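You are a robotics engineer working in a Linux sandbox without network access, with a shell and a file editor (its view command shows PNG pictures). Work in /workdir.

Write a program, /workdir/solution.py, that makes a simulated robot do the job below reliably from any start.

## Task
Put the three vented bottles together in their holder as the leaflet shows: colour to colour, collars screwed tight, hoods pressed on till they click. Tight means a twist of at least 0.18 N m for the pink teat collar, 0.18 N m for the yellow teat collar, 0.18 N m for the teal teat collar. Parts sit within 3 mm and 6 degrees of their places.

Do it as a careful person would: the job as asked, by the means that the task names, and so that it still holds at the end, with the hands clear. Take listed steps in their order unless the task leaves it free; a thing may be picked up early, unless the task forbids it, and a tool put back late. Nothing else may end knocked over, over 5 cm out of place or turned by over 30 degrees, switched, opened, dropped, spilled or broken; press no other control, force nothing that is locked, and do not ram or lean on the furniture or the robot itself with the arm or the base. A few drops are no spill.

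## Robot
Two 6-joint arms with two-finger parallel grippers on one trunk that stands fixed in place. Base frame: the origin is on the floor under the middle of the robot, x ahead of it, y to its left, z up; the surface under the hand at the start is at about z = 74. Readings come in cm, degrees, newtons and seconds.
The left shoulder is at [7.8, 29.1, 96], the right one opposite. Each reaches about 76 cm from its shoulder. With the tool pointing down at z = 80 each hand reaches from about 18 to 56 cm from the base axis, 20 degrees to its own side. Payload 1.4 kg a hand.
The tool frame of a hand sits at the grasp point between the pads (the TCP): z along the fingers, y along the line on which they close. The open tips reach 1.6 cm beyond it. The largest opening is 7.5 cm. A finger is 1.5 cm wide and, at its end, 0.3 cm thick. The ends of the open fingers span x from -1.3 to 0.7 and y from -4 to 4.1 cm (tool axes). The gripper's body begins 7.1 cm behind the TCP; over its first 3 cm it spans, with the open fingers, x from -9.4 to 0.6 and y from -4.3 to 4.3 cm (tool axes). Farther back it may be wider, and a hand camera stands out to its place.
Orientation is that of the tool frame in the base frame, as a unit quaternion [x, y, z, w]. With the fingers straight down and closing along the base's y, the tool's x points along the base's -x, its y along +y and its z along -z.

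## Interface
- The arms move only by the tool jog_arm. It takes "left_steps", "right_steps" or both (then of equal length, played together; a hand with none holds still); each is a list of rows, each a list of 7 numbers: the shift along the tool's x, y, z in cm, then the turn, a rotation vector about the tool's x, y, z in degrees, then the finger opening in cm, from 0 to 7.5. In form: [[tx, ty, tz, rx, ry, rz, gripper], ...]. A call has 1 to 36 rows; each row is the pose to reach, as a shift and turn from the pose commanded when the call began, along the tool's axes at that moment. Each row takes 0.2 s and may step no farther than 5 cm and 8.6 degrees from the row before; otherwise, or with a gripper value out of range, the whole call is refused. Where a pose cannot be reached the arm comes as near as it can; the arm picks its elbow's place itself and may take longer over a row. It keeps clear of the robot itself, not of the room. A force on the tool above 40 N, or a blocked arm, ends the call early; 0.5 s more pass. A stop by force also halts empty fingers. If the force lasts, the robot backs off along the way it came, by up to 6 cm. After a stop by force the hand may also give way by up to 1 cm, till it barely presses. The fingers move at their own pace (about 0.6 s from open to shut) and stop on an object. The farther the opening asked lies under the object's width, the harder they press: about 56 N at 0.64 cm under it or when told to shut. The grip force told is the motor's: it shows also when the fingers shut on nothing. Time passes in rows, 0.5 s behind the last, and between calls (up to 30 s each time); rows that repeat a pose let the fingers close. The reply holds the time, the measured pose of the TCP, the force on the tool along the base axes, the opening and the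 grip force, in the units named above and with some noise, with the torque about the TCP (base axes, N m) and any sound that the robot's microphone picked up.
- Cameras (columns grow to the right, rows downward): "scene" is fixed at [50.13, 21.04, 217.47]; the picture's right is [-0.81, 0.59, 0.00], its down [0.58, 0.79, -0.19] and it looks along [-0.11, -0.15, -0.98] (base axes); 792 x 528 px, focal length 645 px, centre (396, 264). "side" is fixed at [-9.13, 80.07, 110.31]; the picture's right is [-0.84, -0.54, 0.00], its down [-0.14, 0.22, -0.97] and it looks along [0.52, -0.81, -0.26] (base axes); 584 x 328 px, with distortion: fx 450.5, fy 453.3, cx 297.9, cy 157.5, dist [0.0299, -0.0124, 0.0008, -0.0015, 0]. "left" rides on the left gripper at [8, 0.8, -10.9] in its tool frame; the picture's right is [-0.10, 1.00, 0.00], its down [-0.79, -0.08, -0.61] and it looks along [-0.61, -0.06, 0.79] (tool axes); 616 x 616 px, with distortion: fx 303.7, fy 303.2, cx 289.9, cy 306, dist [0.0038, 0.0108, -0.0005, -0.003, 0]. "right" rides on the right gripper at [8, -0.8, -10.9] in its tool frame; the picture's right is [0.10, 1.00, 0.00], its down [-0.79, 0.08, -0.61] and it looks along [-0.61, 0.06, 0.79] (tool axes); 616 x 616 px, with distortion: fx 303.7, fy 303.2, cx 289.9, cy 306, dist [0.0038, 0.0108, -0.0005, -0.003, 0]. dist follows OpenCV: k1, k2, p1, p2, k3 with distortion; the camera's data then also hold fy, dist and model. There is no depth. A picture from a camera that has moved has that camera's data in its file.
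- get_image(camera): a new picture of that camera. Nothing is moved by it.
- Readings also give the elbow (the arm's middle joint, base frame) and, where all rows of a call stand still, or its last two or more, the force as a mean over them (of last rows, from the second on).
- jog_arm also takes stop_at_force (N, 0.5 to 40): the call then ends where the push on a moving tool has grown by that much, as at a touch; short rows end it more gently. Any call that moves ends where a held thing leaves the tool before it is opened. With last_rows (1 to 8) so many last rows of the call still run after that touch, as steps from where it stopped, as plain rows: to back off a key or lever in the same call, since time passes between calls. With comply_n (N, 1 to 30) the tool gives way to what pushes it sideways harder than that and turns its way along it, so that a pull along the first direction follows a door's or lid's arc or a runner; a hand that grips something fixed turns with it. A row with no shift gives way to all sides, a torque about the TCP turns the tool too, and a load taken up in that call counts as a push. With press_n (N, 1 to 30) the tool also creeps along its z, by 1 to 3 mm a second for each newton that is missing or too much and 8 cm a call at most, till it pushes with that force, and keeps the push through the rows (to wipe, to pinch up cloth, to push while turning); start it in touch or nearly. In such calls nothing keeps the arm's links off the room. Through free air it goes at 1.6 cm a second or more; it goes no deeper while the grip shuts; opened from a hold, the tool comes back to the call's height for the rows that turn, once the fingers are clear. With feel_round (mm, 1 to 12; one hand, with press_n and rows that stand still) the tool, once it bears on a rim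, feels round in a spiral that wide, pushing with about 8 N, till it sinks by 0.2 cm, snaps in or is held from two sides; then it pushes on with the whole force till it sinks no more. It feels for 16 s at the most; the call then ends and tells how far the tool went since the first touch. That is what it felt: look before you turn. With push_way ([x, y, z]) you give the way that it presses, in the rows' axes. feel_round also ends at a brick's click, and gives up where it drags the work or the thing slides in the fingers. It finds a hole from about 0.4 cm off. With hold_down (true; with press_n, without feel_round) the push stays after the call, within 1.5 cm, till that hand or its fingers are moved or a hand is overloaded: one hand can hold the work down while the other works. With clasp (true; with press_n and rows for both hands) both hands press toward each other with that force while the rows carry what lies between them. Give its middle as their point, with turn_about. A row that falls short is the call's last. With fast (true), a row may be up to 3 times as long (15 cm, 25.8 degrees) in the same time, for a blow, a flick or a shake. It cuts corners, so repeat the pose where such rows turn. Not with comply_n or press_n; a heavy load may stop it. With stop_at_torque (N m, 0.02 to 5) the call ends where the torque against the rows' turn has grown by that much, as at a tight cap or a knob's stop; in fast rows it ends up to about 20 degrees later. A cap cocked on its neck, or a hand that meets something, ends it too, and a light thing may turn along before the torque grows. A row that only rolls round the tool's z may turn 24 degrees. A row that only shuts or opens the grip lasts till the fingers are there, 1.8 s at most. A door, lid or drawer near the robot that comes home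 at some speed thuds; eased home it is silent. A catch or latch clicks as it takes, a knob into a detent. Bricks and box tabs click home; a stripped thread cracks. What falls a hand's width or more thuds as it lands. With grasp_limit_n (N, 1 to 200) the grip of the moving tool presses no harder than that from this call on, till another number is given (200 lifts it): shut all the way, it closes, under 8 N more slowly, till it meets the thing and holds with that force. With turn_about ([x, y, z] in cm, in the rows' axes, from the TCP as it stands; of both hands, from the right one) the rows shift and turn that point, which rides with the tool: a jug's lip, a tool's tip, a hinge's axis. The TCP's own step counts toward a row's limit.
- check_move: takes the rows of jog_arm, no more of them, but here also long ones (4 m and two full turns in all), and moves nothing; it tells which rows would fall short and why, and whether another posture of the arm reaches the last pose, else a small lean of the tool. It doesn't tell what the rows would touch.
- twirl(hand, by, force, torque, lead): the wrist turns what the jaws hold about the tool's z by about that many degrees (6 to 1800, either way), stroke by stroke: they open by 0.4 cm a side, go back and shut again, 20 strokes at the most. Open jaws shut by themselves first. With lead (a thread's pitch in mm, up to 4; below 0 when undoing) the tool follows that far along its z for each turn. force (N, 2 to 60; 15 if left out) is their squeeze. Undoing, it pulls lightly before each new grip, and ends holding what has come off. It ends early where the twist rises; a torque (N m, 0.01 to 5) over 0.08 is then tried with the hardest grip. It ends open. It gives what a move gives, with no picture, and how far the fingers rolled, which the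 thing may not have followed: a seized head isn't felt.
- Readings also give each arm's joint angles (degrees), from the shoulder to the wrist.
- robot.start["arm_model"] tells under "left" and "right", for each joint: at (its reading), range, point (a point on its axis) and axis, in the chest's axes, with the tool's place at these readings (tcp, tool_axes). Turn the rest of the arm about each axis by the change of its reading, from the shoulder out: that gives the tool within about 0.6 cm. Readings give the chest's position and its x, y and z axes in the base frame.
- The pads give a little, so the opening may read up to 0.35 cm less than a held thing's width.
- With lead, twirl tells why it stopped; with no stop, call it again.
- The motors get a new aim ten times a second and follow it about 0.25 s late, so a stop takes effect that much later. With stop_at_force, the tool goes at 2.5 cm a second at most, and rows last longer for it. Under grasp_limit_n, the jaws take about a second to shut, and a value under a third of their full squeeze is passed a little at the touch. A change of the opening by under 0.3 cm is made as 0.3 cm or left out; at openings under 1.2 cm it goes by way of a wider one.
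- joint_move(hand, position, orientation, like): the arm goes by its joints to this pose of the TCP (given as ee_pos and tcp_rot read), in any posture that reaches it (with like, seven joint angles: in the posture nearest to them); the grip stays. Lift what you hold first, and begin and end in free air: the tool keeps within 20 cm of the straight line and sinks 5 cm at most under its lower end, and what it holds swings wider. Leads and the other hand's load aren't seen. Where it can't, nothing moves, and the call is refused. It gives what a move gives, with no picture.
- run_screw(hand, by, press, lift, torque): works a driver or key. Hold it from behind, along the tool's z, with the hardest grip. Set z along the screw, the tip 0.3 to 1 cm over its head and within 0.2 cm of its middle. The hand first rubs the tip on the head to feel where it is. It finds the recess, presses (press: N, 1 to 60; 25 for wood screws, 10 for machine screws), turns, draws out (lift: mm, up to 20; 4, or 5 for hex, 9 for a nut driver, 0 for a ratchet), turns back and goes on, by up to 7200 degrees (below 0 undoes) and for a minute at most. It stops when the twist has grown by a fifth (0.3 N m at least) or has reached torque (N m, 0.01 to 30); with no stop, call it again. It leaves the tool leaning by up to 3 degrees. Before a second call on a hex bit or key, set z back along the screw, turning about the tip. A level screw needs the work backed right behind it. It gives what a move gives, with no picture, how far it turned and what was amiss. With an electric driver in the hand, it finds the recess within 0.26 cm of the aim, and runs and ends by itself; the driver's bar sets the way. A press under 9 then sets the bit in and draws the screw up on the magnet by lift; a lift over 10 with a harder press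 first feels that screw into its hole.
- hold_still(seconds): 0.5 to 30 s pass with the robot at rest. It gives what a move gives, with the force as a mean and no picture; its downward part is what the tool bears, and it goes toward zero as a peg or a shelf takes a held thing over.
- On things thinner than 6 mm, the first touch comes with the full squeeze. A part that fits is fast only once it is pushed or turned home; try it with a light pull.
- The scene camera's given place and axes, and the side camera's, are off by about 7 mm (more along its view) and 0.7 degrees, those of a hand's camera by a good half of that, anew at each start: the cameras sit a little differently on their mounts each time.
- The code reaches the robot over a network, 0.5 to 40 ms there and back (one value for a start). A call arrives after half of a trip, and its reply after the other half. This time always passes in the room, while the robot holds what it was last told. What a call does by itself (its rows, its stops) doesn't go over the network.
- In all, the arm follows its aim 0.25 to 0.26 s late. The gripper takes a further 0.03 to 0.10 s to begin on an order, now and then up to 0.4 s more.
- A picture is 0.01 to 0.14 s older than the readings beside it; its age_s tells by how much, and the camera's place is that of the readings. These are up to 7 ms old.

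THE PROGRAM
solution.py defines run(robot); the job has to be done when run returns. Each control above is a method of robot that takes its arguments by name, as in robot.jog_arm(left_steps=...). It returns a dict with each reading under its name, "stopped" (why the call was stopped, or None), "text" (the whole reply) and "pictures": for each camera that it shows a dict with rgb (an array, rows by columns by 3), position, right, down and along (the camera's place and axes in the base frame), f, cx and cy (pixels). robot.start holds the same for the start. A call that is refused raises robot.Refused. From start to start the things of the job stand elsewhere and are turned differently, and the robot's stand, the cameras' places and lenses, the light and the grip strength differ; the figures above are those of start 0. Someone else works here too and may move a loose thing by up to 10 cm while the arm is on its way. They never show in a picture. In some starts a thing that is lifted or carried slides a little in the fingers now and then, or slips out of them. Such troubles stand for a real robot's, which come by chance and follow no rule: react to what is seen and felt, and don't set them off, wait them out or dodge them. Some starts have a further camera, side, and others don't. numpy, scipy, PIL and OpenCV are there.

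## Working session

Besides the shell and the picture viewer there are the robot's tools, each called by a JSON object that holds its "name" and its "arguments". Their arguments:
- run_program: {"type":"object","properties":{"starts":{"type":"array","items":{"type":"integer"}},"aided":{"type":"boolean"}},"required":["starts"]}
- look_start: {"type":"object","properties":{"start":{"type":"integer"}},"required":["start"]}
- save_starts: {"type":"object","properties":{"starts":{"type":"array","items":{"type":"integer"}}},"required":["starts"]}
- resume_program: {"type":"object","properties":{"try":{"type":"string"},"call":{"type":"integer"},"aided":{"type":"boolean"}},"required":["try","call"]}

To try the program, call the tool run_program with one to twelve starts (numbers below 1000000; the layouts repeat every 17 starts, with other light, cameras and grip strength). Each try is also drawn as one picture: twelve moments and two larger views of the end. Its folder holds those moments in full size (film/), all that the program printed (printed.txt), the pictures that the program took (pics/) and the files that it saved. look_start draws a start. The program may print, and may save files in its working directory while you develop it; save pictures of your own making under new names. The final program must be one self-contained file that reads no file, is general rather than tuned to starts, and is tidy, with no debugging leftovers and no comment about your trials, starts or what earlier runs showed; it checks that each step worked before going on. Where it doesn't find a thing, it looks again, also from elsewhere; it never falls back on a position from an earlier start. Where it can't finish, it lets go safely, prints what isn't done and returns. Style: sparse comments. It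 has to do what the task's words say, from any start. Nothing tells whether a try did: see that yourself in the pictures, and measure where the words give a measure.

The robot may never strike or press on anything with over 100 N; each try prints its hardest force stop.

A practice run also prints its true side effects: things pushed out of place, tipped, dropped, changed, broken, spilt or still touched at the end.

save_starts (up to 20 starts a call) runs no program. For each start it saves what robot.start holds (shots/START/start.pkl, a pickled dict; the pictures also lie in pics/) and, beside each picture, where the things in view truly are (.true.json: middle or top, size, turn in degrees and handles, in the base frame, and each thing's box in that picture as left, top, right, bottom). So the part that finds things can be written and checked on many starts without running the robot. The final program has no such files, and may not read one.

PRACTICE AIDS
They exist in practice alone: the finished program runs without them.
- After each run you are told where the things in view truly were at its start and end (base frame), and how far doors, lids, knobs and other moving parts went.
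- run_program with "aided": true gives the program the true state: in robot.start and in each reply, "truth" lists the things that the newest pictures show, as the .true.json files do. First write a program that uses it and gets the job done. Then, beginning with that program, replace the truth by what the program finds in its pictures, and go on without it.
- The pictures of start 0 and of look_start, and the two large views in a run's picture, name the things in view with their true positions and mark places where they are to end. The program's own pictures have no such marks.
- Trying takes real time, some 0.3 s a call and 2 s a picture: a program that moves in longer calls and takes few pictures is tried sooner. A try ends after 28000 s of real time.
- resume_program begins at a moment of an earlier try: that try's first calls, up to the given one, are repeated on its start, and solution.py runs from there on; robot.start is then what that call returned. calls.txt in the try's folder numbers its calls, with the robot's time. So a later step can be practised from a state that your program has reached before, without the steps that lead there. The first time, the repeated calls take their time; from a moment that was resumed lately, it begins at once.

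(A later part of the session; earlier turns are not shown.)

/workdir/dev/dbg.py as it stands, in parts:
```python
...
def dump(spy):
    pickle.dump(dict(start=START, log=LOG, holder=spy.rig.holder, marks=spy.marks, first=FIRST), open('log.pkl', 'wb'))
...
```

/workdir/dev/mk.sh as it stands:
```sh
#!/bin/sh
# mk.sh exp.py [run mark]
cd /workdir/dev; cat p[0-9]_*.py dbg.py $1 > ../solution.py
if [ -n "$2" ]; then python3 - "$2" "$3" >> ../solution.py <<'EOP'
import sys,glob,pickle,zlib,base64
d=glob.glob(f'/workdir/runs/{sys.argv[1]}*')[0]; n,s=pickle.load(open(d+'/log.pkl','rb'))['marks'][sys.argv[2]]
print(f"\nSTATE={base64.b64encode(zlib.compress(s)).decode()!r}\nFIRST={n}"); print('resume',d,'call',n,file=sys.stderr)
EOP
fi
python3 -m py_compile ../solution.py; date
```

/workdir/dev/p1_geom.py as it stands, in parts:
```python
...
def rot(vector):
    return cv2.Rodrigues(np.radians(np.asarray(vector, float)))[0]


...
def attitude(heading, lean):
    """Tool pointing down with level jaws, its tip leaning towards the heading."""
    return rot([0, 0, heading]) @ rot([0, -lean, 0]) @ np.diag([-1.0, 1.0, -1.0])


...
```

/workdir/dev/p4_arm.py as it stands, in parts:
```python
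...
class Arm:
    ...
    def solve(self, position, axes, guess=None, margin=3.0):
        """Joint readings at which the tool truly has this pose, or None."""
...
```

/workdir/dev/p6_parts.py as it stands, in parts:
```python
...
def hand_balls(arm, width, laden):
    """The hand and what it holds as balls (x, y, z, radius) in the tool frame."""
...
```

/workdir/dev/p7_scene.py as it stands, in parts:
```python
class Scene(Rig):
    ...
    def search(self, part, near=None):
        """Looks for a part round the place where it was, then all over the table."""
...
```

View /workdir/view/a.png

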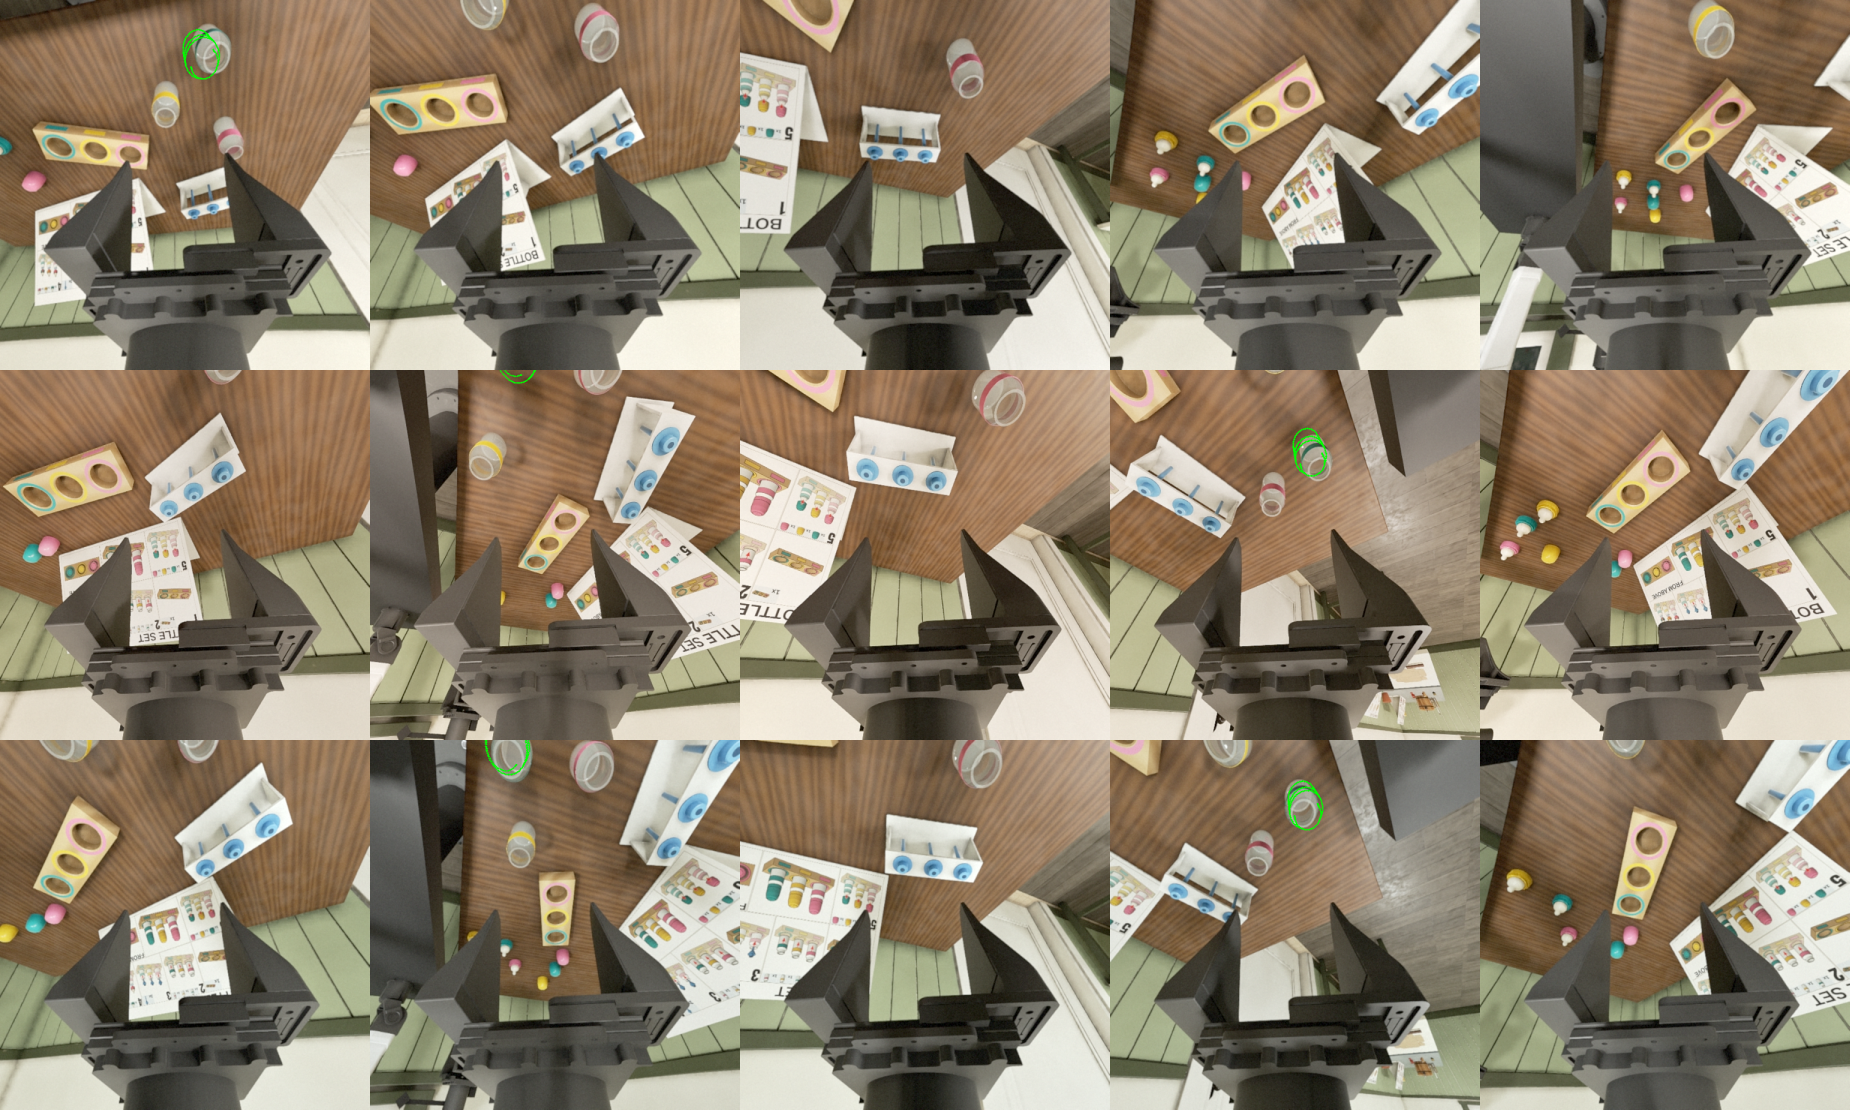

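```bash
cd /workdir/runs; grep -n -i -A4 "check" 003_start0/printed.txt | cut -c1-600 | head -40; grep check_move 003_start0/calls.txt | cut -c1-300 | head; ls 003_start0; grep -rn check_move ../dev/old | cut -c1-250 | head
```

```text
104 80.6 s check_move
calls.txt
film
film.png
log.pkl
pics
printed.txt
solution.py
../dev/old/e1.py:20:        print(g.call('check_move',left_steps=[[0,0,5,0,0,0,7.5],[-40,0,5,0,0,0,7.5]]))
```

```bash
cd /workdir/runs; tail -12 003_start0/printed.txt | cut -c1-1500; python3 - <<'E'
import pickle
L=pickle.load(open('/workdir/runs/003_start0/log.pkl','rb'))
log=L['log'] if isinstance(L,dict) else L
print([l for l in log if l[0]=='check_move'][:2])
E
```

```text
2 0.2 left t 71.5 p [21.56 15.44 81.65] err [ -8.44 -14.56 -18.55] rot [-0.84 -0.6  57.74] F [-1.2, 1.1, -1.2] T [0.02, 0.0, -0.04] w 0.0 42.9 None
2 0.3 left t 72.4 p [21.42 15.52 81.67] err [ -8.58 -14.48 -18.63] rot [-0.36 -0.36 57.74] F [-0.3, 0.5, -1.6] T [-0.01, -0.07, 0.0] w 0.0 42.9 None
2 0.4 left t 73.3 p [21.53 15.45 81.75] err [ -8.47 -14.55 -18.65] rot [-0.48 -0.36 57.74] F [-1.7, 2.2, -2.7] T [-0.04, -0.05, -0.03] w 0.0 42.9 None
2 0.6 left t 74.2 p [21.53 15.47 81.89] err [ -8.47 -14.53 -18.71] rot [-0.36 -0.24 57.74] F [-0.4, 0.8, -3.1] T [0.0, -0.04, 0.0] w 0.0 42.8 None
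2 0.8 left t 75.1 p [21.51 15.47 82.03] err [ -8.49 -14.53 -18.77] rot [-0.36 -0.24 57.74] F [-0.4, -0.1, -1.7] T [-0.06, 0.01, -0.01] w 0.0 43.1 None
2 1.0 left t 76.0 p [21.48 15.48 82.23] err [ -8.52 -14.52 -18.77] rot [-0.24 -0.24 57.8 ] F [0.6, 0.1, -1.8] T [-0.03, -0.03, 0.01] w 0.0 43.2 None
2 0.8 left t 77.0 p [21.5  15.46 82.23] err [ -8.5  -14.54 -18.57] rot [-0.24 -0.24 57.8 ] F [0.6, -1.0, -1.5] T [-0.02, 0.01, -0.01] w 0.0 43.1 None
2 0.6 left t 77.9 p [21.58 15.44 82.21] err [ -8.42 -14.56 -18.39] rot [-0.36 -0.36 57.8 ] F [0.5, 0.2, 0.5] T [0.05, 0.01, -0.01] w 0.0 43.0 None
2 0.4 left t 78.8 p [21.78 15.34 82.17] err [ -8.22 -14.66 -18.23] rot [-0.84 -0.6  57.8 ] F [-0.5, -0.1, 1.8] T [0.0, 0.05, -0.01] w 0.0 43.7 None
2 0.2 left t 79.7 p [21.84 15.23 82.09] err [ -8.16 -14.77 -18.11] rot [-1.08 -0.72 57.74] F [0.6, 0.3, 0.8] T [0.04, 0.06, 0.0] w 0.0 43.1 None
2 0 left t 80.6 p [21.89 15.21 81.87] err [ -8.11 -14.79 -18.13] rot [-1.08 -0.72 57.74] F [0.4, -0.7, 0.5] T [0.04, 0.05, -0.01] w 0.0 43.2 None
{'stopped': None, 'text': 'every row is in reach', 'every row is in reach': '', 'truth': [{'name': 'bottle holder', 'centre': [43.8, 3.2, 75.8], 'size': [24.0, 8.0, 3.7], 'yaw': -118.0, 'tilt': 0, 'foot_top_z': [74.0, 77.7]}, {'name': 'pink vented bottle', 'centre': [38.4, 27.5, 79.2], 'size': [4.8, 4.8, 10.4], 'yaw': -104.0, 'tilt': 0, 'foot_top_z': [74.0, 84.4]}, {'name': 'vent tube', 'centre': [47.6, 40.5, 80.2], 'size': [3.4, 3.4, 10.1], 'yaw': -91.0, 'tilt': 0, 'foot_top_z': [75.2, 85.3]}, {'name': 'yellow vented bottle', 'centre': [26.7, 22.0, 79.2], 'size': [4.8, 4.8, 10.4], 'yaw': -71.0, 'tilt': 0, 'foot_top_z': [74.0, 84.4]}, {'name': 'vent tube', 'centre': [47.6, 35.0, 80.2], 'size': [3.4, 3.4, 10.1], 'yaw': -91.0, 'tilt': 0, 'foot_top_z': [75.2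, 85.3]}, {'name': 'teal vented bottle', 'centre': [25.9, 36.5, 79.2], 'size': [4.8, 4.8, 10.4], 'yaw': -63.0, 'tilt': 0, 'foot_top_z': [74.0, 84.4]}, {'name': 'vent tube', 'centre': [47.5, 29.5, 80.2], 'size': [3.4, 3.4, 10.1], 'yaw': -91.0, 'tilt': 0, 'foot_top_z': [75.2, 85.3]}, {'name': 'pink teat collar', 'centre': [22.6, -25.9, 76.6], 'size': [4.5, 4.5, 5.2], 'yaw': -4.0, 'tilt': 0, 'foot_top_z': [74.0, 79.2]}, {'name': 'pink bottle hood', 'centre': [42.6, -14.4, 76.3], 'size': [4.5, 4.5, 4.6], 'yaw': -16.0, 'tilt': 0, 'foot_top_z': [74.0, 78.6]}, {'name': 'yellow teat collar', 'centre': [31.8, -15.1, 76.6], 'size': [4.5, 4.5, 5.2], 'yaw': 30.0, 'tilt': 0, 'foot_top_z': [74.0, 79.2]}, {'name': 'yellow bottle hood', 'cen
[('check_move', {'left_steps': [[0, 0, 5, 0, 0, 0, 7.5], [-40, 0, 5, 0, 0, 0, 7.5]]}, {'stopped': None, 'text': 'every row is in reach', 'every row is in reach': '', 'truth': [{'name': 'bottle holder', 'centre': [43.8, 3.2, 75.8], 'size': [24.0, 8.0, 3.7], 'yaw': -118.0, 'tilt': 0, 'foot_top_z': [74.0, 77.7]}, {'name': 'pink vented bottle', 'centre': [38.4, 27.5, 79.2], 'size': [4.8, 4.8, 10.4], 'yaw': -104.0, 'tilt': 0, 'foot_top_z': [74.0, 84.4]}, {'name': 'vent tube', 'centre': [47.6, 40.5, 80.2], 'size': [3.4, 3.4, 10.1], 'yaw': -91.0, 'tilt': 0, 'foot_top_z': [75.2, 85.3]}, {'name': 'yellow vented bottle', 'centre': [26.7, 22.0, 79.2], 'size': [4.8, 4.8, 10.4], 'yaw': -71.0, 'tilt': 0, 'foot_top_z': [74.0, 84.4]}, {'name': 'vent tube', 'centre': [47.6, 35.0, 80.2], 'size': [3.4, 3.4, 10.1], 'yaw': -91.0, 'tilt': 0, 'foot_top_z': [75.2, 85.3]}, {'name': 'teal vented bottle', 'centre': [25.9, 36.5, 79.2], 'size': [4.8, 4.8, 10.4], 'yaw': -63.0, 'tilt': 0, 'foot_top_z': [74.0, 84.4]}, {'name': 'vent tube', 'centre': [47.5, 29.5, 80.2], 'size': [3.4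, 3.4, 10.1], 'yaw': -91.0, 'tilt': 0, 'foot_top_z': [75.2, 85.3]}, {'name': 'pink teat collar', 'centre': [22.6, -25.9, 76.6], 'size': [4.5, 4.5, 5.2], 'yaw': -4.0, 'tilt': 0, 'foot_top_z': [74.0, 79.2]}, {'name': 'pink bottle hood', 'centre': [42.6, -14.4, 76.3], 'size': [4.5, 4.5, 4.6], 'yaw': -16.0, 'tilt': 0, 'foot_top_z': [74.0, 78.6]}, {'name': 'yellow teat collar', 'centre': [31.8, -15.1, 76.6], 'size': [4.5, 4.5, 5.2], 'yaw': 30.0, 'tilt': 0, 'foot_top_z': [74.0, 79.2]}, {'name': 'yellow bottle hood', 'centre': [50.1, -35.3, 76.3], 'size': [4.5, 4.5, 4.6], 'yaw': -37.0, 'tilt': 0, 'foot_top_z': [74.0, 78.6]}, {'name': 'teal teat collar', 'centre': [31.9, -26.9, 76.6], 'size': [4.5, 4.5, 5.2], 'yaw': -22.0, 'tilt': 0, 'foot_top_z': [74.0, 79.2]}, {'name': 'teal bottle hood', 'centre': [52.9, -21.4, 76.3], 'size': [4.5, 4.5, 4.6], 'yaw': 18.0, 'tilt': 0, 'foot_top_z': [74.0, 78.6]}, {'name': 'drying stand', 'centre': [47.6, 35.0, 78.8], 'size': [18.0, 8.0, 9.7], 'yaw': -91.0, 'tilt': 0, 'foot_top_z': [74.0, 83.7]}], 'pictures': {}}, {'left': (array([ 30.,  30., 100.]), array([[-1.,  0.,  0.],
       [ 0.,  1.,  0.],
       [ 0.,  0., -1.]])), 'right': (array([ 35., -25.,  95.]), array([[-1.,  0.,  0.],
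       [ 0.,  1.,  0.],
       [ 0.,  0., -1.]]))})]
```

```bash
cd /workdir/dev; cat > old/e_chk.py <<'E'
def experiment(g, spy):
    arm = g.right
    def chk(poses):
        path, j = [], arm.goal
        for at, axes in poses:
            j = arm.solve(np.array(at, float), axes, margin=0)
            if j is None: return 'noik'
            path.append(j)
        t = time.time()
        return spy.robot.check_move(right_steps=g.rows(arm, path))['text']
    print(chk([([30, -16, 85], attitude(30, 30)), ([26, -16, 76], attitude(30, 30)), ([24, -16, 76], attitude(30, 30)), ([34, -16, 76], attitude(30, 30))]))
    print(chk([([20, -21, 76], attitude(90, 25))]))
    print(chk([([20, -21, 76], attitude(90, 25)), ([30, -21, 76], attitude(90, 25))]))
    print(chk([([30, 12, 97], attitude(60, 25)), ([40, -21, 76], attitude(0, 25))]))
    for heading, lean in ((0, 15), (0, 30), (0, 45), (30, 30), (60, 30), (90, 15), (90, 30), (90, 45), (105, 30), (-60, 30), (-90, 30)):
        for z in (76, 84, 92, 102):
            out = []
            for y in (-44, -36, -28, -20, -10, 0):
                xs = [x for x in np.arange(40, 14, -0.75) if arm.solve(np.array([x, y, z], float), attitude(heading, lean), margin=0) is not None]
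                if not xs: out.append('   -   '); continue
                t = chk([([x, y, z], attitude(heading, lean)) for x in xs])
                import re
                rows = [int(k) for k in re.findall(r'row (\d+): the arm would meet', t)]
                out.append(f'{xs[min(rows)-1]:5.1f} !' if rows else f'({xs[-1]:4.1f}) ')
            print(heading, lean, z, *out)
E
./mk.sh old/e_chk.py
```

```text
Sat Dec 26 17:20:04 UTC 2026
```

{"name": "run_program", "arguments": {"starts": [0], "aided": true}}

```text
start 0: the program ran to its end; ended at 16 s after 231 calls; force stops 0; side effects: none; picture: runs/021_start0/film.png
truly, at the start (base frame, cm): bottle holder middle [43.8, 3.2, 75.8], turned -118.0 degrees; pink vented bottle middle [38.4, 27.5, 79.2], turned -104.0 degrees; vent tube middle [47.6, 40.5, 80.2], turned -91.0 degrees; yellow vented bottle middle [26.8, 21.9, 79.2], turned -70.0 degrees; vent tube middle [47.6, 35.0, 80.2], turned -91.0 degrees; teal vented bottle middle [25.9, 36.5, 79.2], turned -63.0 degrees; vent tube middle [47.5, 29.5, 80.2], turned -91.0 degrees; pink teat collar middle [22.6, -25.9, 76.6], turned -4.0 degrees; pink bottle hood middle [42.6, -14.4, 76.3], turned -16.0 degrees; yellow teat collar middle [31.8, -15.1, 76.6], turned 30.0 degrees; yellow bottle hood middle [50.1, -35.3, 76.3], turned -37.0 degrees; teal teat collar middle [31.9, -26.9, 76.6], turned -22.0 degrees; teal bottle hood middle [52.9, -21.4, 76.3], turned 18.0 degrees; drying stand middle [47.6, 35.0, 78.8], turned -91.0 degrees; leaflet middle [68.9, 6.5, 87.3], turned -86.0 degrees
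truly, at the end (base frame, cm): bottle holder middle [43.8, 3.2, 75.8], turned -118.0 degrees; pink vented bottle middle [38.4, 27.5, 79.2], turned -104.0 degrees; vent tube middle [47.6, 40.5, 80.2], turned -91.0 degrees; yellow vented bottle middle [26.8, 21.9, 79.2], turned -70.0 degrees; vent tube middle [47.6, 35.0, 80.2], turned -91.0 degrees; teal vented bottle middle [25.9, 36.5, 79.2], turned -63.0 degrees; vent tube middle [47.5, 29.5, 80.2], turned -91.0 degrees; pink teat collar middle [22.6, -25.9, 76.6], turned -4.0 degrees; pink bottle hood middle [42.6, -14.4, 76.3], turned -16.0 degrees; yellow teat collar middle [31.8, -15.1, 76.6], turned 30.0 degrees; yellow bottle hood middle [50.1, -35.3, 76.3], turned -37.0 degrees; teal teat collar middle [31.9, -26.9, 76.6], turned -22.0 degrees; teal bottle hood middle [52.9, -21.4, 76.3], turned 18.0 degrees; drying stand middle [47.6, 35.0, 78.8], turned -91.0 degrees; leaflet middle [68.9, 6.5, 87.3], turned -86.0 degrees
.8 !  28.8 !  28.8 !  28.8 !  28.8 !
0 15 84  16.8 !  18.2 !  24.2 !  16.8 !  16.8 !  34.0 !
0 15 92 (14.5)  (14.5)   22.8 ! (14.5)  (14.5)  (14.5) 
0 15 102 (14.5)  (14.5)  (14.5)  (14.5)  (14.5)  (14.5) 
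0 30 76  20.5 !  31.0 !  31.0 !  31.0 !  31.0 !  31.0 !
0 30 84  17.5 !  22.8 !  24.2 !  21.2 !  17.5 !  37.0 !
0 30 92 (14.5)   19.8 !  26.5 ! (14.5)  (14.5)  (14.5) 
0 30 102 (14.5)  (14.5)  (14.5)  (14.5)  (14.5)  (14.5) 
0 45 76  22.8 !  31.0 !  31.0 !  31.8 !  31.8 !  31.8 !
0 45 84  18.2 !  31.8 !  31.8 !  31.8 !  31.8 !  35.5 !
0 45 92 (14.5)   24.2 !  28.0 !  15.2 ! (14.5)  (14.5) 
0 45 102 (15.2)  (16.8)  (16.0)  (16.0)  (14.5)  (14.5) 
30 30 76  22.0 !  28.8 !  28.8 !  28.8 !  28.8 !  28.8 !
30 30 84  19.8 !  19.8 !  21.2 !  22.0 !  19.8 !  19.8 !
30 30 92 (14.5)   18.2 !  21.2 !  24.2 ! (14.5)  (14.5) 
30 30 102 (19.0)  (18.2)  (14.5)  (14.5)  (14.5)  (14.5) 
60 30 76  22.8 !  22.8 !  23.5 !  23.5 !  23.5 !  23.5 !
60 30 84  21.2 !  21.2 !  21.2 !  21.2 !  21.2 !  21.2 !
60 30 92 (21.2)   16.8 !  19.0 !  18.2 ! (14.5)  (14.5) 
60 30 102 (36.2)  (25.0)  (18.2)  (14.5)  (14.5)  (14.5) 
90 15 76 (34.0)   22.0 !  22.0 !  22.0 !  22.0 !  22.0 !
90 15 84 (34.0)   20.5 !  20.5 !  20.5 !  20.5 !  34.0 !
90 15 92 (34.0)  (18.2)   18.2 ! (14.5)  (14.5)  (14.5) 
90 15 102    -       -    (23.5)  (14.5)  (14.5)  (14.5) 
90 30 76    -    (29.5)   22.0 !  22.0 !  22.0 !  22.0 !
90 30 84    -    (29.5)   20.5 !  20.5 !  20.5 !  20.5 !
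90 30 92    -    (29.5)   18.2 ! (14.5)  (14.5)  (14.5) 
90 30 102    -       -    (31.0)  (14.5)  (14.5)  (14.5) 
90 45 76    -       -    (24.2)   22.0 !  22.0 !  22.0 !
90 45 84    -       -    (24.2)   21.2 !  21.2 !  21.2 !
90 45 92    -       -    (24.2)   15.2 ! (14.5)  (14.5) 
90 45 102    -       -       -    (15.2)  (14.5)  (14.5) 
105 30 76    -       -     23.5 !  23.5 !  23.5 !  23.5 !
105 30 84    -       -     20.5 !  20.5 !  20.5 !  20.5 !
105 30 92    -       -    (19.0)   15.2 ! (14.5)  (14.5) 
105 30 102    -       -       -    (14.5)  (14.5)  (14.5) 
-60 30 76  25.0 !  25.0 !  25.0 !  25.0 ! (25.8)   40.0 !
-60 30 84  18.2 !  21.2 !  21.2 !  21.2 ! (25.8)   40.0 !
-60 30 92  20.5 !  18.2 !  19.0 ! (18.2)  (25.8)   34.0 !
-60 30 102 (14.5)  (14.5)  (22.0)  (28.0)     -       -   
-90 30 76  22.0 !  22.0 !  22.0 ! (37.8)     -       -   
-90 30 84  20.5 !  20.5 !  20.5 ! (37.8)     -       -   
-90 30 92 (14.5)   17.5 ! (20.5)  (37.8)     -       -   
-90 30 102 (14.5)  (21.2)     -       -       -       -
```

```bash
cd /workdir/runs; head -12 021_start0/printed.txt | cut -c1-900
```

```text
right hand would fall short: row 2, 3, 4 (row 2: the arm would meet the robot's body; short by 5.4 cm and 0.0 degrees; another posture of the arm reaches the last pose)
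right hand would fall short: row 1 (row 1: the arm would meet the robot's body; short by 8.9 cm and 25.0 degrees; no clear posture reaches the last pose from here; it does with the tool turned by [0.0, 27.0, 13.0] degrees about the base axes)
right hand would fall short: row 1, 2 (row 1: the arm would meet the robot's body; short by 8.9 cm and 25.0 degrees; another posture of the arm reaches the last pose)
right hand would fall short: row 1, 2 (row 1: the arm would meet the other arm; short by 7.2 cm and 8.0 degrees; another posture of the arm reaches the last pose)
0 15 76  18.2 !  28.8 !  28.8 !  28.8 !  28.8 !  28.8 !
0 15 84  16.8 !  18.2 !  24.2 !  16.8 !  16.8 !  34.0 !
0 15 92 (14.5)  (14.5)   22.8 ! (14.5)  (14.5)  (14.5) 
0 15 102 (14.5)  (14.5)  (14.5)  (14.5)  (14.5)  (14.5) 
0 30 76  20.5 !  31.0 !  31.0 !  31.0 !  31.0 !  31.0 !
0 30 84  17.5 !  22.8 !  24.2 !  21.2 !  17.5 !  37.0 !
0 30 92 (14.5)   19.8 !  26.5 ! (14.5)  (14.5)  (14.5) 
0 30 102 (14.5)  (14.5)  (14.5)  (14.5)  (14.5)  (14.5) 
```

```bash
cd /workdir/dev; cat > old/e_chk.py <<'E'
def experiment(g, spy):
    import re
    arm = g.right
    def chk(poses):
        path = [arm.solve(np.array(at, float), axes, margin=0) for at, axes in poses]
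        return spy.robot.check_move(right_steps=g.rows(arm, path))['text']
    res = []
    for y, z in ((-19, 75.9), (-27, 75.9), (-19, 81.3)):
      for heading in (30, 60, 75, 90, 100, -80):
        for lean in (15, 30, 45):
            out = []
            for width, side in ((7.5, 0), (6, 0), (6, 10)):
                arm.width = width
                axes = rot([0, side, 0]) @ attitude(heading, lean)
                balls = hand_balls(arm, width, False)
                pts = balls[:, :3] @ axes.T
                low = pts[:, 2] + z - balls[:, 3] < 86
                x0 = 16.5 - (pts[low, 0] - balls[low, 3]).min()
                xs = [x for x in x0 + np.arange(4, -4.1, -0.25) if arm.solve(np.array([x, y, z], float), axes, margin=0) is not None]
                if not xs: out.append('   -        '); continue
                t = chk([([36, y, 92], attitude(np.clip(heading, -40, 60), 20))] + [([x, y, z], axes) for x in xs])
                m = re.search(r'\(row (\d+): (.*?);', t)
                if m and int(m[1]) > 2:
                    res.append((y, z, heading, lean, width, side, xs[int(m[1]) - 2] + 0.125)); out.append(f'{res[-1][-1]:5.1f} {res[-1][-1] - x0:+5.1f} ')
                else: out.append(f'first{m[1]}     ' if m else f'({xs[-1]:4.1f})      ')
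            print(y, z, heading, lean, *out)
    pickle.dump(res, open('res.pkl', 'wb'))
E
./mk.sh old/e_chk.py
```

```text
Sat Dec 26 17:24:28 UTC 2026
```

{"name": "run_program", "arguments": {"starts": [0], "aided": true}}

```text
start 0: the program ran to its end; ended at 12 s after 148 calls; force stops 0; side effects: none; picture: runs/022_start0/film.png
truly, at the start (base frame, cm): bottle holder middle [43.8, 3.2, 75.8], turned -118.0 degrees; pink vented bottle middle [38.4, 27.5, 79.2], turned -104.0 degrees; vent tube middle [47.6, 40.5, 80.2], turned -91.0 degrees; yellow vented bottle middle [26.8, 21.9, 79.2], turned -70.0 degrees; vent tube middle [47.6, 35.0, 80.2], turned -91.0 degrees; teal vented bottle middle [25.9, 36.5, 79.2], turned -63.0 degrees; vent tube middle [47.5, 29.5, 80.2], turned -91.0 degrees; pink teat collar middle [22.6, -25.9, 76.6], turned -4.0 degrees; pink bottle hood middle [42.6, -14.4, 76.3], turned -16.0 degrees; yellow teat collar middle [31.8, -15.1, 76.6], turned 30.0 degrees; yellow bottle hood middle [50.1, -35.3, 76.3], turned -37.0 degrees; teal teat collar middle [31.9, -26.9, 76.6], turned -22.0 degrees; teal bottle hood middle [52.9, -21.4, 76.3], turned 18.0 degrees; drying stand middle [47.6, 35.0, 78.8], turned -91.0 degrees; leaflet middle [68.9, 6.5, 87.3], turned -86.0 degrees
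truly, at the end (base frame, cm): bottle holder middle [43.8, 3.2, 75.8], turned -118.0 degrees; pink vented bottle middle [38.4, 27.5, 79.2], turned -104.0 degrees; vent tube middle [47.6, 40.5, 80.2], turned -91.0 degrees; yellow vented bottle middle [26.8, 21.9, 79.2], turned -70.0 degrees; vent tube middle [47.6, 35.0, 80.2], turned -91.0 degrees; teal vented bottle middle [25.9, 36.5, 79.2], turned -63.0 degrees; vent tube middle [47.5, 29.5, 80.2], turned -91.0 degrees; pink teat collar middle [22.6, -25.9, 76.6], turned -4.0 degrees; pink bottle hood middle [42.6, -14.4, 76.3], turned -16.0 degrees; yellow teat collar middle [31.8, -15.1, 76.6], turned 30.0 degrees; yellow bottle hood middle [50.1, -35.3, 76.3], turned -37.0 degrees; teal teat collar middle [31.9, -26.9, 76.6], turned -22.0 degrees; teal bottle hood middle [52.9, -21.4, 76.3], turned 18.0 degrees; drying stand middle [47.6, 35.0, 78.8], turned -91.0 degrees; leaflet middle [68.9, 6.5, 87.3], turned -86.0 degrees
9 75.9 75 45  23.6  +0.1   23.3  +0.6   22.7  +0.9 
-19 75.9 90 15  22.5  -0.1   22.5  +0.6   21.5  +0.6 
-19 75.9 90 30  22.5  -0.1   22.5  +0.6   21.5  +0.6 
-19 75.9 90 45  22.5  -0.1   22.5  +0.6   21.7  +0.6 
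-19 75.9 100 15  23.5  -0.1   23.5  +0.6   22.1  +0.6 
-19 75.9 100 30  23.2  -0.1   23.2  +0.6   21.5  +0.6 
-19 75.9 100 45  22.7  -0.1   22.7  +0.6   21.0  +0.6 
-19 75.9 -80 15  22.6  -0.1   22.6  +0.6   21.6  +0.6 
-19 75.9 -80 30    -            -         (24.8)      
-19 75.9 -80 45    -            -            -        
-27 75.9 30 15  27.5  -0.4   27.5  -0.4   24.6  -1.6 
-27 75.9 30 30  29.2  -0.4   29.2  -0.4   28.1  -0.4 
-27 75.9 30 45  29.9  -0.6   29.9  -0.6   29.3  -0.6 
-27 75.9 60 15  22.6  -0.9   22.6  -0.9   21.7  -0.1 
-27 75.9 60 30  23.6  -0.9   23.6  -0.9   22.5  -0.9 
-27 75.9 60 45  24.1  -0.9   24.1  -0.9   23.6  -0.9 
-27 75.9 75 15  22.8  +0.1   22.9  +0.9   21.8  +0.9 
-27 75.9 75 30  23.2  +0.1   23.0  +0.6   22.3  +0.9 
-27 75.9 75 45  23.6  +0.1   23.3  +0.6   22.7  +0.9 
-27 75.9 90 15  22.5  -0.1   22.5  +0.6   21.5  +0.6 
-27 75.9 90 30  22.5  -0.1   22.5  +0.6   21.5  +0.6 
-27 75.9 90 45  22.5  -0.1   22.5  +0.6   21.7  +0.6 
-27 75.9 100 15  23.5  -0.1   23.5  +0.6   22.1  +0.6 
-27 75.9 100 30  23.2  -0.1   23.2  +0.6   21.5  +0.6 
-27 75.9 100 45    -            -            -        
-27 75.9 -80 15  22.6  -0.1   22.6  +0.6   21.6  +0.6 
-27 75.9 -80 30  23.1  +0.1   23.1  +0.9   21.9  +0.6 
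-27 75.9 -80 45 (27.0)          -         (22.9)      
-19 81.3 30 15  20.6  -0.4   20.8  +0.1   19.6  +0.4 
-19 81.3 30 30 (25.6)       (25.6)        21.5  +0.6 
-19 81.3 30 45  29.9  -0.6   29.9  -0.6   29.3  -0.6 
-19 81.3 60 15  22.1  -0.4   22.2  +0.4   20.9  +0.6 
-19 81.3 60 30  23.1  -1.4   23.1  -1.4   21.7  +0.9 
-19 81.3 60 45  24.4  -0.6   24.4  -0.6   23.6  -0.9 
-19 81.3 75 15  22.3  -0.4   22.4  +0.4   21.1  +0.6 
-19 81.3 75 30  23.0  -0.1   23.0  +0.6   21.7  +0.9 
-19 81.3 75 45  23.6  +0.1   23.3  +0.6   22.5  +0.6 
-19 81.3 90 15  22.0  -0.6   22.0  +0.1   21.1  +0.6 
-19 81.3 90 30  22.5  -0.1   22.5  +0.6   21.3  +0.4 
-19 81.3 90 45  22.5  -0.1   22.5  +0.6   21.7  +0.6 
-19 81.3 100 15  22.0  -0.4   22.1  +0.4   21.1  +0.4 
-19 81.3 100 30  21.8  -0.4   21.8  +0.4   20.8  +0.4 
-19 81.3 100 45  21.8  -0.1   21.8  +0.6   21.0  +0.6 
-19 81.3 -80 15  22.4  -0.4   22.4  +0.4   21.1  +0.6 
-19 81.3 -80 30    -            -         (24.7)      
-19 81.3 -80 45    -            -            -
```

```bash
cat /workdir/runs/022_start0/printed.txt
```

```text
-19 75.9 30 15  27.5  -0.4   27.5  -0.4   24.8  -1.4 
-19 75.9 30 30  29.2  -0.4   29.2  -0.4   28.1  -0.4 
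-19 75.9 30 45  29.9  -0.6   29.9  -0.6   29.3  -0.6 
-19 75.9 60 15  22.6  -0.9   22.6  -0.9   21.7  -0.1 
-19 75.9 60 30  23.6  -0.9   23.6  -0.9   22.5  -0.9 
-19 75.9 60 45 (24.7)       (24.7)        23.6  -0.9 
-19 75.9 75 15  22.8  +0.1   22.9  +0.9   21.8  +0.9 
-19 75.9 75 30  23.2  +0.1   23.3  +0.9   22.3  +0.9 
-19 75.9 75 45  23.6  +0.1   23.3  +0.6   22.7  +0.9 
-19 75.9 90 15  22.5  -0.1   22.5  +0.6   21.5  +0.6 
-19 75.9 90 30  22.5  -0.1   22.5  +0.6   21.5  +0.6 
-19 75.9 90 45  22.5  -0.1   22.5  +0.6   21.7  +0.6 
-19 75.9 100 15  23.5  -0.1   23.5  +0.6   22.1  +0.6 
-19 75.9 100 30  23.2  -0.1   23.2  +0.6   21.5  +0.6 
-19 75.9 100 45  22.7  -0.1   22.7  +0.6   21.0  +0.6 
-19 75.9 -80 15  22.6  -0.1   22.6  +0.6   21.6  +0.6 
-19 75.9 -80 30    -            -         (24.8)      
-19 75.9 -80 45    -            -            -        
-27 75.9 30 15  27.5  -0.4   27.5  -0.4   24.6  -1.6 
-27 75.9 30 30  29.2  -0.4   29.2  -0.4   28.1  -0.4 
-27 75.9 30 45  29.9  -0.6   29.9  -0.6   29.3  -0.6 
-27 75.9 60 15  22.6  -0.9   22.6  -0.9   21.7  -0.1 
-27 75.9 60 30  23.6  -0.9   23.6  -0.9   22.5  -0.9 
-27 75.9 60 45  24.1  -0.9   24.1  -0.9   23.6  -0.9 
-27 75.9 75 15  22.8  +0.1   22.9  +0.9   21.8  +0.9 
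-27 75.9 75 30  23.2  +0.1   23.0  +0.6   22.3  +0.9 
-27 75.9 75 45  23.6  +0.1   23.3  +0.6   22.7  +0.9 
-27 75.9 90 15  22.5  -0.1   22.5  +0.6   21.5  +0.6 
-27 75.9 90 30  22.5  -0.1   22.5  +0.6   21.5  +0.6 
-27 75.9 90 45  22.5  -0.1   22.5  +0.6   21.7  +0.6 
-27 75.9 100 15  23.5  -0.1   23.5  +0.6   22.1  +0.6 
-27 75.9 100 30  23.2  -0.1   23.2  +0.6   21.5  +0.6 
-27 75.9 100 45    -            -            -        
-27 75.9 -80 15  22.6  -0.1   22.6  +0.6   21.6  +0.6 
-27 75.9 -80 30  23.1  +0.1   23.1  +0.9   21.9  +0.6 
-27 75.9 -80 45 (27.0)          -         (22.9)      
-19 81.3 30 15  20.6  -0.4   20.8  +0.1   19.6  +0.4 
-19 81.3 30 30 (25.6)       (25.6)        21.5  +0.6 
-19 81.3 30 45  29.9  -0.6   29.9  -0.6   29.3  -0.6 
-19 81.3 60 15  22.1  -0.4   22.2  +0.4   20.9  +0.6 
-19 81.3 60 30  23.1  -1.4   23.1  -1.4   21.7  +0.9 
-19 81.3 60 45  24.4  -0.6   24.4  -0.6   23.6  -0.9 
-19 81.3 75 15  22.3  -0.4   22.4  +0.4   21.1  +0.6 
-19 81.3 75 30  23.0  -0.1   23.0  +0.6   21.7  +0.9 
-19 81.3 75 45  23.6  +0.1   23.3  +0.6   22.5  +0.6 
-19 81.3 90 15  22.0  -0.6   22.0  +0.1   21.1  +0.6 
-19 81.3 90 30  22.5  -0.1   22.5  +0.6   21.3  +0.4 
-19 81.3 90 45  22.5  -0.1   22.5  +0.6   21.7  +0.6 
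-19 81.3 100 15  22.0  -0.4   22.1  +0.4   21.1  +0.4 
-19 81.3 100 30  21.8  -0.4   21.8  +0.4   20.8  +0.4 
-19 81.3 100 45  21.8  -0.1   21.8  +0.6   21.0  +0.6 
-19 81.3 -80 15  22.4  -0.4   22.4  +0.4   21.1  +0.6 
-19 81.3 -80 30    -            -         (24.7)      
-19 81.3 -80 45    -            -            -        
```

```bash
cd /workdir/runs; for s in 1 2 5 6 8 9 10 11 12; do echo "== $s"; grep -v "cross\|settle\|  at \|holder\|seat\| held" 020_start$s/printed.txt | grep -B2 -A0 "down [-0-9.]* [-0-9.]* " | grep -B3 "down -\?0\.[0-9]" | grep "over\|down -\?0\.[0-9]" | cut -c1-150; done; echo; for k in collar hood bottle vent; do echo $k; cat 020_start*/printed.txt | grep -v "cross\|settle\|  at \|holder\|seat\| held" | grep -A1 " over .*$k" | grep -B1 "down 0 0" | grep " over " | grep -v "vent for" | sed 's/.*TRUE miss//' | cut -d] -f1 | tr -d '[' | awk '{printf "%.2f ", sqrt($1*$1+$2*$2)}'; echo; done
```

```text
== 1
[154]    over pink collar [0.41 0.31] 1.07 0.18 TRUE miss [0.1 0. ] tilt 1 foot 88.4
[157]    over pink collar [0.07 0.02] 1.15 0.31 TRUE miss [-0.3 -0.3] tilt 1 foot 88.4
[165]    down 0.2 0 -0.21 [0.5 0.5 1.7]
[166]    down 0.2 0 -0.16 [1.6 2.  4.9]
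== 2
[167]    over pink collar [-0.08  0.05] 0.95 0.18 TRUE miss [-0.2 -0.3] tilt 1 foot 88.3
[176]    down 0.2 0 -0.26 [-2.8 -2.5  3.2]
[247]    over yellow collar [ 0.18 -0.28] 0.86 0.31 TRUE miss [ 0.2 -0.3] tilt 1 foot 87.9
[250]    over yellow collar [ 0.01 -0.1 ] 1.01 0.13 TRUE miss [ 0.  -0.1] tilt 1 foot 88.1
[255]    down 0.2 0 0.25 [1.1 1.  0.6]
[256]    down 0.2 0 0.59 [3.  1.4 9.1]
[260]    down -0.2 0 -0.01 [ 0.1 -0.7  3.2]
== 5
[175]    over vent for the teal bottle [-0.08  0.06] 0.99 0.12 TRUE miss [-0.1  0. ] tilt 0 foot 86.3
[183]    down 0.2 0 0.05 [-0.1  1.6  0.4]
[231]    over pink collar [0.32 0.09] 2.13 0.82 TRUE miss [0.3 0.1] tilt 2 foot 89.1
[233]    over pink collar [-0.04 -0.07] 1.13 0.09 TRUE miss [0. 0.] tilt 1 foot 88.1
[241]    down 0.2 0 -0.18 [-2.7 -5.4  0. ]
[242]    down 0.2 0 0.04 [2.5 1.9 7.4]
[328]    over yellow collar [ 0.02 -0.04] 0.85 0.15 TRUE miss [0.1 0. ] tilt 0 foot 87.9
[337]    down 0.2 0 0.05 [-0.1  0.3  4.4]
== 6
[150]    over vent for the teal bottle [ 0.12 -0.1 ] 0.99 0.26 TRUE miss [0.1 0. ] tilt 1 foot 86.4
[156]    down 0.2 0 0.26 [0.2 0.8 1.9]
[207]    over pink collar [-0.03  0.01] 0.9 0.22 TRUE miss [0.  0.1] tilt 1 foot 87.9
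[213]    down 0.2 0 0.07 [1.8 0.5 4.5]
[294]    over yellow collar [ 0.11 -0.03] 1.09 0.06 TRUE miss [0.1 0.1] tilt 0 foot 88.1
[303]    down 0.2 0 0.66 [1.6 1.2 5.7]
[308]    down -0.2 0 0.79 [3.3 2.  6.3]
[312]    down 0.1 0.2 0.72 [2.2 1.  7.1]
[317]    down 0.1 -0.2 0.08 [-1.2 -2.4  2.9]
== 8
== 9
== 10
== 11
[196]    over pink collar [ 0.03 -0.05] 0.85 0.36 TRUE miss [0.2 0. ] tilt 0 foot 87.9
[201]    down 0.2 0 0.6 [3.6 2.8 6.9]
[207]    down -0.2 0 0.66 [2.1 2.7 6.4]
[211]    down 0.1 0.2 0.58 [-2.1 -3.   6. ]
[214]    down 0.1 -0.2 -0.0 [1.6 0.3 3.9]
== 12
[319]    over teal collar [0.   0.02] 0.88 0.13 TRUE miss [0.1 0.1] tilt 0 foot 88.0
[326]    down 0.2 0 0.58 [-2.2 -2.   7.2]
[329]    down -0.2 0 -0.04 [-0.3 -0.5  3.1]

collar
0.42 0.00 0.10 1.58 0.36 0.10 0.00 0.20 0.10 0.10 0.10 0.14 0.36 0.10 0.14 2.12 0.00 0.10 0.10 0.10 0.14 0.14 0.00 0.14 0.00 0.10 0.10 
hood
0.45 0.28 0.20 0.81 0.22 0.22 0.14 0.22 0.14 0.10 0.41 0.00 0.10 0.32 0.10 0.10 0.22 1.00 0.30 0.45 0.28 0.28 
bottle
0.09 0.10 0.09 0.13 0.10 0.18 0.10 0.00 0.12 0.10 0.00 0.10 0.14 0.22 0.24 0.15 0.10 0.15 0.20 0.15 0.15 0.00 0.08 0.16 0.10 0.21 0.15 0.10 0.15 0.10 0.10 0.12 0.16 0.10 0.05 0.07 0.00 0.05 0.30 0.22 0.10 0.17 0.14 0.03 0.08 0.22 0.18 0.16 0.10 0.10 0.20 0.10 0.10 0.05 0.00 0.39 0.18 0.10 
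vent
```

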